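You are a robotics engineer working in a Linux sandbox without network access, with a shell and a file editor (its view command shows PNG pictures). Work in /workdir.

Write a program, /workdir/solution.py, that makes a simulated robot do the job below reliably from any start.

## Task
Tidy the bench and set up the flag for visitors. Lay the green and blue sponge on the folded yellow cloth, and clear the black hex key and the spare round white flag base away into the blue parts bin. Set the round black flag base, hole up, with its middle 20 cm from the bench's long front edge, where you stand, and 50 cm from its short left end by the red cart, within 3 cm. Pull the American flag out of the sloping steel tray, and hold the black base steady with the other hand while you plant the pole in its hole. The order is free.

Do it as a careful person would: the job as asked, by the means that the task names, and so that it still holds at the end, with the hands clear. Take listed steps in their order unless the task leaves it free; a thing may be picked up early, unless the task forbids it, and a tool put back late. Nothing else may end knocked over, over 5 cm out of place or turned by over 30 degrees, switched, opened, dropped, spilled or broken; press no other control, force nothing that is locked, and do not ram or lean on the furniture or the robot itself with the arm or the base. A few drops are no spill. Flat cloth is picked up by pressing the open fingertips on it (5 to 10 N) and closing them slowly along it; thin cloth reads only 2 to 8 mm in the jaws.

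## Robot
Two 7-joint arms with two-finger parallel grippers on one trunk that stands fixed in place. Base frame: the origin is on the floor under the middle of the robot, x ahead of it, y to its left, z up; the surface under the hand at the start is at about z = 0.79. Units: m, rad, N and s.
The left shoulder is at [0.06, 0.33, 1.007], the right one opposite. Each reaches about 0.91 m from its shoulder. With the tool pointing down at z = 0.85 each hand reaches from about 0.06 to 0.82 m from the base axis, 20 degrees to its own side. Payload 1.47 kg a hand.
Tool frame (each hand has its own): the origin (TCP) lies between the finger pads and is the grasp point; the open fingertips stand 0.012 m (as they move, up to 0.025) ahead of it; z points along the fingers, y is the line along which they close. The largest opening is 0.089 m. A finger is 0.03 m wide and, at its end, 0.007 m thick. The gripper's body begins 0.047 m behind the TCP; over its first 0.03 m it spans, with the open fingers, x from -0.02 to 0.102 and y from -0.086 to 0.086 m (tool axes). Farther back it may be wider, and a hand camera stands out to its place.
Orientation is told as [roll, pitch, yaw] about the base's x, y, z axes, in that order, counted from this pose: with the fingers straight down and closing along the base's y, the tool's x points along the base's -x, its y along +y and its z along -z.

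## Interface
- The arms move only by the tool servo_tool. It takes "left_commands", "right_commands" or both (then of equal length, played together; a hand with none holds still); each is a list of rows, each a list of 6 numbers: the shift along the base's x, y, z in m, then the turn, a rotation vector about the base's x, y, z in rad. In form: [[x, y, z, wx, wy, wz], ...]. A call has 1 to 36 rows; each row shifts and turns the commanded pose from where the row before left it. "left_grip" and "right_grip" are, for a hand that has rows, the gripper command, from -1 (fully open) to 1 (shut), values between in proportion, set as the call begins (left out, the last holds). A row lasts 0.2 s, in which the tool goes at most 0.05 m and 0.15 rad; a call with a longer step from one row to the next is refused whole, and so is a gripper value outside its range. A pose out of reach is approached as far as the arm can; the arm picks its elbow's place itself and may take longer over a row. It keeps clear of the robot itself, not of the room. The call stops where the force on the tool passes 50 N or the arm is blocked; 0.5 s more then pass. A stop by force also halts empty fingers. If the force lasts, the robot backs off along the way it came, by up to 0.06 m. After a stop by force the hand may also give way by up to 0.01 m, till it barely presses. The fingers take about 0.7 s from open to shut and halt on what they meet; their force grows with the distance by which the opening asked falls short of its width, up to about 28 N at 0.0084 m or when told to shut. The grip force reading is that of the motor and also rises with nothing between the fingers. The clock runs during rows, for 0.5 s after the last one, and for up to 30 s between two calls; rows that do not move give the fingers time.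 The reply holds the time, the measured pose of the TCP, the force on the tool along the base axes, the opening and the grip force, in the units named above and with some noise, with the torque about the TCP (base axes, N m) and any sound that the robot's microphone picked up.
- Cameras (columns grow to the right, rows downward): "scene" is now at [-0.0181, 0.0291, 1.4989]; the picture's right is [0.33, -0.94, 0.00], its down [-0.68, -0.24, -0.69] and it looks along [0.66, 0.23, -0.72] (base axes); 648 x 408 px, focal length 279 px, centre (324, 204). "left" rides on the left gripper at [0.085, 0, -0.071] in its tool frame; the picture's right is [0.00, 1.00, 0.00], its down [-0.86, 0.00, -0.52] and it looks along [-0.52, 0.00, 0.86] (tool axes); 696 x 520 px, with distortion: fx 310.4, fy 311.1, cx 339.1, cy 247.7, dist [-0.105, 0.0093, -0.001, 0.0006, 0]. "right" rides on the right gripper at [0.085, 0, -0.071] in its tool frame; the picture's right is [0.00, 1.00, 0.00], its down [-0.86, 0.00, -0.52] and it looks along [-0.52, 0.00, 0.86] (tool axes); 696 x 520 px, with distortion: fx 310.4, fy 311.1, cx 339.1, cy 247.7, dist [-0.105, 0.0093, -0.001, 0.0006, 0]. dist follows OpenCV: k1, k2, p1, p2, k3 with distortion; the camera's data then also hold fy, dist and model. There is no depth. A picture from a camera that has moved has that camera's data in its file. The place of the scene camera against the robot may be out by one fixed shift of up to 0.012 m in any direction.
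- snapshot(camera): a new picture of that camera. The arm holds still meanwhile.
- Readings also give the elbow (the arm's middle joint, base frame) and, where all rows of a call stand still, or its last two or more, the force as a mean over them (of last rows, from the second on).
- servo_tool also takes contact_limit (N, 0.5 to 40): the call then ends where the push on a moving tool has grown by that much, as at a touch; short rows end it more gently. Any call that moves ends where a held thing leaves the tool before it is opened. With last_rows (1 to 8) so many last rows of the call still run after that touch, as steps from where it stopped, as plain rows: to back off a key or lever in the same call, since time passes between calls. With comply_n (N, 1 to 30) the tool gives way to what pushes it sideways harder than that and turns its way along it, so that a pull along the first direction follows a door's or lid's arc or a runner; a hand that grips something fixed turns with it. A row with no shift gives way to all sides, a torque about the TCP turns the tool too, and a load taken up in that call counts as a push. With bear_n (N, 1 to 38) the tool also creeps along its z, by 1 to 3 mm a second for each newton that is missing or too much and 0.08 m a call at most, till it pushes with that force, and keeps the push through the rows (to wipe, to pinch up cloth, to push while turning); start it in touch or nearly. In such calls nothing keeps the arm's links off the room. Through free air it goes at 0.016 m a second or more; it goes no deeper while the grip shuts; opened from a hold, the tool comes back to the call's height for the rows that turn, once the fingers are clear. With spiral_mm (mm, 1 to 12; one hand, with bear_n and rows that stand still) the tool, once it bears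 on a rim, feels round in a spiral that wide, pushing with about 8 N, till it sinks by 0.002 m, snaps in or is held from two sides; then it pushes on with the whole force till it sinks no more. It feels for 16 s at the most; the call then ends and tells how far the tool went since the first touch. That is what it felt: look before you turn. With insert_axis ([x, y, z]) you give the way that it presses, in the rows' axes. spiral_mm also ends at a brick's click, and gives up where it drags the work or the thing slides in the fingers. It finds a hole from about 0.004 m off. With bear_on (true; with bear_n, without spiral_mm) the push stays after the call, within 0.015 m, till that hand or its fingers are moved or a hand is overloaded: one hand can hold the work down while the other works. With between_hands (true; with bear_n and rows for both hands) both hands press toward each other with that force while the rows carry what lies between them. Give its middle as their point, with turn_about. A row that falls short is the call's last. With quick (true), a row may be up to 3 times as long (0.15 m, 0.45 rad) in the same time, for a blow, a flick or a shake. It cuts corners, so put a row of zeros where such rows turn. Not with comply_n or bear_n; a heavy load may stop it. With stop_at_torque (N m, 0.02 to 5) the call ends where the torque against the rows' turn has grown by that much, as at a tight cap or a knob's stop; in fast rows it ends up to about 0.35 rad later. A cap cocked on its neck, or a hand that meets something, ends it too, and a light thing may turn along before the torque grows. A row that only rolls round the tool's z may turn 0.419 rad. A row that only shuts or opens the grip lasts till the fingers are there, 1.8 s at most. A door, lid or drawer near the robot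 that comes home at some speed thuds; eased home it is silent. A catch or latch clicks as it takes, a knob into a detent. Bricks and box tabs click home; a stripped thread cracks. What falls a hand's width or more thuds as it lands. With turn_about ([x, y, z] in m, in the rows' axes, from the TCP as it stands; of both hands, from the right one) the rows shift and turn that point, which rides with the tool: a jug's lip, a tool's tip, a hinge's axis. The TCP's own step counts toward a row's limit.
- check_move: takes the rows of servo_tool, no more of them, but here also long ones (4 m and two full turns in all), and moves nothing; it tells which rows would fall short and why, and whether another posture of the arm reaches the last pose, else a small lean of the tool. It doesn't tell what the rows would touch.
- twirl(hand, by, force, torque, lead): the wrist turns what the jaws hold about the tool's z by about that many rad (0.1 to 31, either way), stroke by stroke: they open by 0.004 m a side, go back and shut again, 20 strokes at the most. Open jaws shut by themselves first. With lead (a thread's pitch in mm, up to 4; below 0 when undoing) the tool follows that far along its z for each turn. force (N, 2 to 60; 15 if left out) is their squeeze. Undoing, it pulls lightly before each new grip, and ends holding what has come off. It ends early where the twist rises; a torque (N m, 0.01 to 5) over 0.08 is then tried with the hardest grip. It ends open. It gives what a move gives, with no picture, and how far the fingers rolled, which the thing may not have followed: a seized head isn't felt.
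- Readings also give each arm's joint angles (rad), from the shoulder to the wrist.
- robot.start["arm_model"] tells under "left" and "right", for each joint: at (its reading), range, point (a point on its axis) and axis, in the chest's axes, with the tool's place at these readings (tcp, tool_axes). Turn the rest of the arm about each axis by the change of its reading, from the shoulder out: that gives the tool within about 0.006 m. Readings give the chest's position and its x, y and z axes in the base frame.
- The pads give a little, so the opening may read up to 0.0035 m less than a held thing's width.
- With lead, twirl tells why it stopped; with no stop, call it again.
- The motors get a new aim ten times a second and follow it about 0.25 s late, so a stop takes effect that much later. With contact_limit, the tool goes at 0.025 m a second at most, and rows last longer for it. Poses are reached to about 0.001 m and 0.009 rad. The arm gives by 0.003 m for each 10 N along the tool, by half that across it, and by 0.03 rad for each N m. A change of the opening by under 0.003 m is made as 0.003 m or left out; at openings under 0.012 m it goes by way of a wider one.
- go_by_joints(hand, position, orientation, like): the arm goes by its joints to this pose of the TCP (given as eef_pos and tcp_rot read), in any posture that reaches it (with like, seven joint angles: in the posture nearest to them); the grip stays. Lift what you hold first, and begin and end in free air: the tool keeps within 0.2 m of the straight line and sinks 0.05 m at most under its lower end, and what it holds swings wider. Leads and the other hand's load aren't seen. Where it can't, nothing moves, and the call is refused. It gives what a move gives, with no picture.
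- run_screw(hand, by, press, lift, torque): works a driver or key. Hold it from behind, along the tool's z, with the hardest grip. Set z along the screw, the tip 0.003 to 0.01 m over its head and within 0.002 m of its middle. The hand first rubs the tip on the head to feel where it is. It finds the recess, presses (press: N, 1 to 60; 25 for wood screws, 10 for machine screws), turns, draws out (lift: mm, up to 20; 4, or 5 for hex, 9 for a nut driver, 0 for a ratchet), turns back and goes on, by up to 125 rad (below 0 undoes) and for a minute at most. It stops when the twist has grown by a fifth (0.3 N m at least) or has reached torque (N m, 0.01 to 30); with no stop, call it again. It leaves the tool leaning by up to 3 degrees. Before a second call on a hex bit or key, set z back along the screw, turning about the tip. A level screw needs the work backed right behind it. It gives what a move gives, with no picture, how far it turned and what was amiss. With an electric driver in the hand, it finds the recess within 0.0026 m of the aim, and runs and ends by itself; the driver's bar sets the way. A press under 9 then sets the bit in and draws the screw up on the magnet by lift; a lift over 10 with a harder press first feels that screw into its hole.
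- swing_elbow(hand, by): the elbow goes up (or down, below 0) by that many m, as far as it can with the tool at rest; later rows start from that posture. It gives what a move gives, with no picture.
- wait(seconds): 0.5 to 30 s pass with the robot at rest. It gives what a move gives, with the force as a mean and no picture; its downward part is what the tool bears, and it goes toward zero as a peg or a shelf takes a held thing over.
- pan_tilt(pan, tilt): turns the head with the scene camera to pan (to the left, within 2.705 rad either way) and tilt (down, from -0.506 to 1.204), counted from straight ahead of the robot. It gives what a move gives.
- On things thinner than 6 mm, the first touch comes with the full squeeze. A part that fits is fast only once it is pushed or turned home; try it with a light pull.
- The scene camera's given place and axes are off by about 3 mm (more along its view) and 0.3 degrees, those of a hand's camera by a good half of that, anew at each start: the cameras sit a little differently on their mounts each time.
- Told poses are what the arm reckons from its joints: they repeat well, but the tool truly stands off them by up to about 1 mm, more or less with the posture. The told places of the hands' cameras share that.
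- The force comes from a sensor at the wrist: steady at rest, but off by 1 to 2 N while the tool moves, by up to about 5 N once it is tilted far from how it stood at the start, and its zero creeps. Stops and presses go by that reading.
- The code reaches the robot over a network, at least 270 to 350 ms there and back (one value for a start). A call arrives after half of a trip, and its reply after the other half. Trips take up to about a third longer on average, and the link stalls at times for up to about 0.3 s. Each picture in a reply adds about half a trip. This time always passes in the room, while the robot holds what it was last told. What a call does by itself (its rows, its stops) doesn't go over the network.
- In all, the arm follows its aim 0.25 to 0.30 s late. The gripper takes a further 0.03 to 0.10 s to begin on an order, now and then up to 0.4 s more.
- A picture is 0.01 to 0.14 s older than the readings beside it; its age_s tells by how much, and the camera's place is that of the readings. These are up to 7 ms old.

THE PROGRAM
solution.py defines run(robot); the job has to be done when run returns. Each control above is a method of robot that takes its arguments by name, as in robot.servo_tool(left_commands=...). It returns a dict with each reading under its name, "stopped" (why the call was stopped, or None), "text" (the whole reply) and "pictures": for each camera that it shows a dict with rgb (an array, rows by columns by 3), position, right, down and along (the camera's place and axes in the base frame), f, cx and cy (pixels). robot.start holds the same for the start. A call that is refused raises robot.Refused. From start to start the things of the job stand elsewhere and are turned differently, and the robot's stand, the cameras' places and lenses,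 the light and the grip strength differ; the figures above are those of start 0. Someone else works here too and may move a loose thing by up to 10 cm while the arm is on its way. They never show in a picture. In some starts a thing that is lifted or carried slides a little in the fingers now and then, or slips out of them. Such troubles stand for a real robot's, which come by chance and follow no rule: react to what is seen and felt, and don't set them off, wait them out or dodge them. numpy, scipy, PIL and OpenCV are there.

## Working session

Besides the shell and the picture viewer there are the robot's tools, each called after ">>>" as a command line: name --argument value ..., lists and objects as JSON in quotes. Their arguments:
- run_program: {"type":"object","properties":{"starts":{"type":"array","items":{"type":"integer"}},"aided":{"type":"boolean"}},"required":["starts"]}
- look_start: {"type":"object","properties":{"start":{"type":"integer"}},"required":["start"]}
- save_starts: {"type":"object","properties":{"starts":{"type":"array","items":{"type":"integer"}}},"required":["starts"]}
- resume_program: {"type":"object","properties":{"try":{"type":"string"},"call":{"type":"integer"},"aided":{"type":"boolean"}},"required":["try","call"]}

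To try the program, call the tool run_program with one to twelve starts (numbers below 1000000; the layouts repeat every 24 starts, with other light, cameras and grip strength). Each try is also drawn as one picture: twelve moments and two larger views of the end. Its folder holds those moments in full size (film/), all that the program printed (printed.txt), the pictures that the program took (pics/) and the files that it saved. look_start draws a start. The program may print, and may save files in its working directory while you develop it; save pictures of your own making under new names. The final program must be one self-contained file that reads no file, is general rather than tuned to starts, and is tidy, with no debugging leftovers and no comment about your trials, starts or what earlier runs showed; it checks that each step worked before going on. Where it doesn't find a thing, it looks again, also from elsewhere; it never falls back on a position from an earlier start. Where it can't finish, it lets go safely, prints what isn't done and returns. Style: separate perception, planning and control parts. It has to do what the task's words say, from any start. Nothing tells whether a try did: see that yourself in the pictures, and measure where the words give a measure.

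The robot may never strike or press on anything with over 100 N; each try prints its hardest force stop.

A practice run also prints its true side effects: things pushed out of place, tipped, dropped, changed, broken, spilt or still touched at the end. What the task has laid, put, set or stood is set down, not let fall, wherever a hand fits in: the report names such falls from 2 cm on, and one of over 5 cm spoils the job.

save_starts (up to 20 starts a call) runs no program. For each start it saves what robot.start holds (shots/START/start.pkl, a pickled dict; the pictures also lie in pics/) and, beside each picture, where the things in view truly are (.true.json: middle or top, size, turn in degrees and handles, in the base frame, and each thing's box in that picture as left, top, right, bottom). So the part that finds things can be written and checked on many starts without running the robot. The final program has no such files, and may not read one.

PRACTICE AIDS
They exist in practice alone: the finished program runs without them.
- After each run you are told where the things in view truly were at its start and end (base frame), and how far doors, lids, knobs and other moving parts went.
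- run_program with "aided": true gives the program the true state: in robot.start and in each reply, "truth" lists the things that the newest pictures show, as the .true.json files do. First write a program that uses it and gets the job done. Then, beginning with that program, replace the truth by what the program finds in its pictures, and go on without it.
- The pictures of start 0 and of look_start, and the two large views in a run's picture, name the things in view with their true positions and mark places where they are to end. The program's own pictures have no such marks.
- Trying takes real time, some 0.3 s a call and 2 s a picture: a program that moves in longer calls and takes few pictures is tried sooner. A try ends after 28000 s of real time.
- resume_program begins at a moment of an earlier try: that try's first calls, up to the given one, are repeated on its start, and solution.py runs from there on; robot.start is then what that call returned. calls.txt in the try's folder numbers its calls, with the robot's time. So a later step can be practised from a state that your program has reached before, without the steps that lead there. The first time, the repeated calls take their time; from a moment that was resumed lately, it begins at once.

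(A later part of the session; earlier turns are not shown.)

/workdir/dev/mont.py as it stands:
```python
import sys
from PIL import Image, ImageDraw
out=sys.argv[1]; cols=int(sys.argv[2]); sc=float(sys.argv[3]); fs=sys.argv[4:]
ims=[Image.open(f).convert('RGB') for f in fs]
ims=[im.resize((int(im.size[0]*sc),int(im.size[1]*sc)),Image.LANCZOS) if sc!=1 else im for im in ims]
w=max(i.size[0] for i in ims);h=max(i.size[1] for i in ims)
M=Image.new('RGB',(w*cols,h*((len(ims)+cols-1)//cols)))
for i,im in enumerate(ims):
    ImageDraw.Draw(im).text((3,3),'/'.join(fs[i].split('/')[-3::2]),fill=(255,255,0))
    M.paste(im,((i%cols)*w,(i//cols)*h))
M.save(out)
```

View /workdir/start0/pics/000_scene.png

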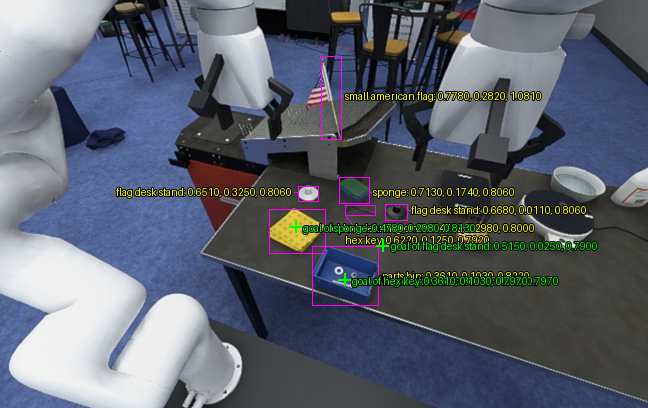

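```bash
cd /workdir; cat solution.py; ls runs/003_start0/pics; cat runs/003_start0/calls.txt | head -70; cat shots/0/pics/000_left.true.json | head -c 3500; python3 dev/mont.py /tmp/a.png 2 1 shots/0/pics/000_left.png shots/0/pics/000_right.png shots/8/pics/000_left.png shots/8/pics/000_right.png
```

```text
import numpy as np, cv2, pickle, time
from scipy.spatial.transform import Rotation as Rot
R0=np.diag([-1.,1.,-1.])
def rpy_R(a): return Rot.from_euler('xyz',a).as_matrix()@R0
def R_rpy(R): return Rot.from_matrix(R@R0.T).as_euler('xyz')
def tool(yaw=0,tilt=0,heading=None):
    h=yaw if heading is None else heading
    ax=np.array([np.sin(h),-np.cos(h),0])
    return Rot.from_rotvec(ax*tilt).as_matrix()@Rot.from_euler('z',yaw).as_matrix()@R0
class X:
    def __init__(s,robot): s.r=robot; s.last=robot.start; s.n=0
    def pose(s,h): return np.array(s.last[h+'_eef_pos']),rpy_R(s.last[h+'_tcp_rot'])
    def call(s,name,show=False,**k):
        o=getattr(s.r,name)(**k)
        if 'left_eef_pos' in o: s.last=o
        if show: print(name,{a:b for a,b in k.items() if 'commands' not in a},'->',list(o.get('pictures',{})),'\n',o['text'])
        elif o.get('stopped'): print(name,'STOPPED',o['stopped'])
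        return o
    def move(s,h,p,R=None,step=0.045,grip=None,show=False,**k):
        p0,Rc=s.pose(h); R=Rc if R is None else R
        d=np.array(p)-p0; w=Rot.from_matrix(R@Rc.T).as_rotvec()
        n=int(max(1,np.ceil(np.linalg.norm(d)/step),np.ceil(np.linalg.norm(w)/0.14)))
        rows=[list(np.r_[d,w]/n)]*n
        if grip is not None: k[h+'_grip']=grip
        while rows:
            o=s.call('servo_tool',show=show,**{h+'_commands':rows[:36]},**k); rows=rows[36:]
        p1,R1=s.pose(h)
        print('move',h,np.round(p,3),'err',np.round(p1-p,4),round(np.linalg.norm(Rot.from_matrix(R@R1.T).as_rotvec()),3),'q',o[h+'_joint angles'],'w',o[h+'_width'],'F',o[h+'_ft_force'],'t',o['time'],list(o.get('pictures',{})))
        return o
    def snap(s,c,show=False):
        o=s.call('snapshot',camera=c,show=show); return o['pictures'][c]
def skew(a): return np.array([[0,-a[2],a[1]],[a[2],0,-a[0]],[-a[1],a[0],0]])
class Arm:
    def __init__(s,start,h):
        m=start['arm_model'][h]; c=np.array(start['chest position']); A=np.array(start['chest axes']).T
        s.at=np.array(m['at']); s.lo,s.hi=np.array(m['range']).T
        s.pt=np.array(m['point'])@A.T+c; ax=np.array(m['axis'])@A.T; s.ax=ax/np.linalg.norm(ax,axis=1,keepdims=True)
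        s.tcp=A@np.array(m['tcp'])+c; u,_,v=np.linalg.svd(A@np.array(m['tool_axes']).T); s.R=u@v
        s.K=[skew(a) for a in s.ax]; s.side=1 if h=='left' else -1
    def links(s,q):
        q=np.atleast_2d(q); n=len(q); R=np.tile(np.eye(3),(n,1,1)); t=np.zeros((n,3)); Rs=[];ts=[]
        for i in range(7):
            d=(q[:,i]-s.at[i])[:,None,None]; E=np.eye(3)+np.sin(d)*s.K[i]+(1-np.cos(d))*(s.K[i]@s.K[i])
            t=t+np.einsum('nij,nj->ni',R,s.pt[i]-E@s.pt[i]); R=R@E; Rs.append(R); ts.append(t)
        return np.stack(Rs,1),np.stack(ts,1)
    def fk(s,q):
        R,t=s.links(q); return R[:,6]@s.tcp+t[:,6],R[:,6]@s.R
    def jac(s,q):
        R,t=s.links(q); p=R[:,6]@s.tcp+t[:,6]; a=np.einsum('nkij,kj->nki',R,s.ax); o=np.einsum('nkij,kj->nki',R,s.pt)+t
        return p,R[:,6]@s.R,np.concatenate([np.cross(a,p[:,None]-o),a],2).transpose(0,2,1)
    def ik(s,p,R,seed,it=60):
        q=np.array(np.atleast_2d(seed),float)
        for k in range(it):
            pp,RR,J=s.jac(q); e=np.c_[p-pp,Rot.from_matrix(R@RR.transpose(0,2,1)).as_rotvec()]
            dq=np.einsum('nji,nj->ni',J,np.linalg.solve(J@J.transpose(0,2,1)+1e-4*np.eye(6),e[...,None])[...,0])
            dq*=np.minimum(1,0.3/(np.abs(dq).max(1,keepdims=True)+1e-9)); q=np.clip(q+dq,s.lo+.05,s.hi-.05)
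        return q,np.linalg.norm(e,axis=1)
    def natural(s,p,R):
        h=np.arctan2(p[1]-s.pt[0][1],p[0]-s.pt[0][0])*s.ax[0][2]
        seeds=np.array([[h+a,0.2,b,1.4,0,1.2,c] for a,b in ((0,0),(.5,-.5),(-.5,.5)) for c in (-2.6,-1.3,0,1.3,2.6)])
        q,e=s.ik(p,R,seeds); cost=e*1e3+np.abs(q[:,2])+.3*np.abs(q[:,4])+.1*np.abs(q[:,6]); i=np.argmin(cost); return q[i],e[i]
def goj(x,arm,h,p,R,show=False):
    q,e=arm.natural(np.array(p,float),R); t=x.last['time']; q0=np.array(x.last[h+'_joint angles'])
    try: o=x.call('go_by_joints',show=show,hand=h,position=list(p),orientation=list(R_rpy(R)),like=list(q))
    except x.r.Refused as ex: print('refused',p,np.round(q,2),ex); return
    p1,R1=x.pose(h)
    print('goj',h,p,'e',round(e,4),'q',np.round(q,2),'dq',np.round(np.array(o[h+'_joint angles'])-q,3),'err',np.round(p1-p,4),round(np.linalg.norm(Rot.from_matrix(R@R1.T).as_rotvec()),3),'dt',round(o['time']-t,1),'span',round(np.abs(q-q0).max(),2),'fkerr',np.round(arm.fk(np.array(o[h+'_joint angles']))[0][0]-p1,4),'F',o[h+'_ft_force'])
def run(robot):
    x=X(robot); L=Arm(robot.start,'left'); Rr=Arm(robot.start,'right'); log={}
    def snap(c):
        p=x.snap(c); log[len(log)]=(c,{k:v for k,v in p.items()},{k:v for k,v in x.last.items() if k not in('pictures','text')})
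    goj(x,Rr,'right',[0.4,-0.3,1.15],tool(np.pi/2,0.0),show=True)
    x.call('pan_tilt',pan=0.3,tilt=0.7)
    goj(x,L,'left',[0.42,0.2,1.0],tool(-np.pi/2))
    goj(x,Rr,'right',[0.42,-0.02,1.06],tool(np.pi/2,1.0))
    snap('right'); snap('scene')
    goj(x,L,'left',[0.42,0.2,1.0],tool(-np.pi)); snap('right'); snap('scene')
    x.call('servo_tool',left_commands=[[0]*6],left_grip=1); snap('right')
    goj(x,L,'left',[0.42,0.2,1.0],tool(-np.pi/2)); snap('right'); snap('scene')
    x.call('servo_tool',left_commands=[[0]*6],left_grip=0); snap('right')
    goj(x,L,'left',[0.42,0.2,1.0],tool(np.pi/2)); snap('right')
    goj(x,L,'left',[0.42,0.2,1.0],tool(np.pi)); snap('right')
    goj(x,Rr,'right',[0.42,-0.15,1.15],tool(np.pi/2,1.0)); snap('right')
    goj(x,L,'left',[0.62,0.15,0.95],tool(np.pi)); snap('right'); snap('scene')
    x.move('left',[0.62,0.15,0.85]); x.move('left',[0.62,0.15,0.95]); x.move('left',[0.42,0.0,0.95]); x.move('left',[0.42,0.4,0.95]); snap('scene')
    for i in range(6): x.move('left',np.array(x.pose('left')[0])+[0.0005,0,0])
    for i in range(6): o=x.call('servo_tool',left_commands=[[0,0.0005,0,0,0,0]]); print(o['left_eef_pos'],o['left_tcp_rot'])
    for i in range(3): o=x.call('servo_tool',left_commands=[[0,0,0,0,0,0]]); print(o['left_eef_pos'],o['left_tcp_rot'])
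    pickle.dump(log,open('log.pkl','wb'))
000_left.json
000_left.png
000_right.json
000_right.png
000_scene.json
000_scene.png
007_right.json
007_right.png
008_scene.json
008_scene.png
010_right.json
010_right.png
011_scene.json
011_scene.png
013_right.json
013_right.png
016_right.json
016_right.png
017_scene.json
017_scene.png
019_right.json
019_right.png
022_right.json
022_right.png
024_right.json
024_right.png
027_right.json
027_right.png
029_right.json
029_right.png
030_scene.json
030_scene.png
036_scene.json
036_scene.png
1 5.3 s go_by_joints
2 6.8 s pan_tilt
3 12.6 s go_by_joints
4 15.0 s go_by_joints
5 15.3 s snapshot
6 15.8 s snapshot
7 18.7 s go_by_joints
8 19.1 s snapshot
9 19.5 s snapshot
10 21.3 s servo_tool
11 21.6 s snapshot
12 24.6 s go_by_joints
13 24.9 s snapshot
14 25.4 s snapshot
15 27.0 s servo_tool
16 27.3 s snapshot
17 32.0 s go_by_joints
18 32.3 s snapshot
19 35.3 s go_by_joints
20 35.6 s snapshot
21 37.6 s go_by_joints
22 37.9 s snapshot
23 39.9 s go_by_joints
24 40.2 s snapshot
25 40.8 s snapshot
26 42.5 s servo_tool
27 43.9 s servo_tool
28 46.0 s servo_tool
29 48.6 s servo_tool
30 48.9 s snapshot
31 50.1 s servo_tool
32 51.2 s servo_tool
33 52.2 s servo_tool
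34 53.2 s servo_tool
35 54.3 s servo_tool
36 55.3 s servo_tool
37 56.3 s servo_tool
38 57.4 s servo_tool
39 58.4 s servo_tool
40 59.5 s servo_tool
41 60.5 s servo_tool
42 61.5 s servo_tool
43 62.5 s servo_tool
44 63.6 s servo_tool
45 64.6 s servo_tool
{"time_s": 0.0, "things": [{"name": "sponge", "centre": [0.713, 0.174, 0.806], "corners": [[0.76, 0.2, 0.793], [0.707, 0.227, 0.807], [0.666, 0.148, 0.819], [0.719, 0.12, 0.793]], "top_z": 0.822, "box": [254, 282, 307, 325]}, {"name": "folded cleaning cloth", "centre": [0.478, 0.298, 0.8], "size": [0.136, 0.136, 0.02], "yaw": -106.0, "tilt": 0, "foot_top_z": [0.789, 0.811], "box": [295, 157, 386, 241]}, {"name": "flag desk stand", "centre": [0.668, 0.011, 0.806], "size": [0.072, 0.072, 0.032], "yaw": 26.0, "tilt": 0, "foot_top_z": [0.79, 0.822], "box": [187, 268, 221, 297]}, {"name": "demo bench", "top": [0.69, -0.16, 0.79], "size": [1.36, 0.74], "yaw": -90.0}, {"name": "small american flag", "centre": [0.778, 0.282, 1.081], "size": [0.008, 0.008, 0.278], "yaw": 124.0, "tilt": 15, "foot_top_z": [0.945, 1.217], "box": [313, 388, 336, 476]}, {"name": "black stand's hole", "top": [0.668, 0.011, 0.797], "size": [0.006, 0.006], "yaw": 26.0}, {"name": "flag desk stand", "centre": [0.651, 0.325, 0.806], "size": [0.072, 0.072, 0.032], "yaw": -115.0, "tilt": 0, "foot_top_z": [0.79, 0.822], "box": [334, 262, 369, 291]}, {"name": "parts bin", "centre": [0.361, 0.103, 0.822], "size": [0.1, 0.15, 0.065], "yaw": -3.0, "tilt": 0, "foot_top_z": [0.79, 0.855], "handles": [[0.357, 0.031, 0.822]], "box": [145, 95, 265, 176]}, {"name": "hex key", "centre": [0.622, 0.125, 0.792], "size": [0.095, 0.036, 0.005], "yaw": 82.0, "tilt": 0, "foot_top_z": [0.79, 0.795], "handles": [[0.636, 0.113, 0.792]], "box": [230, 259, 276, 274]}]}
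```

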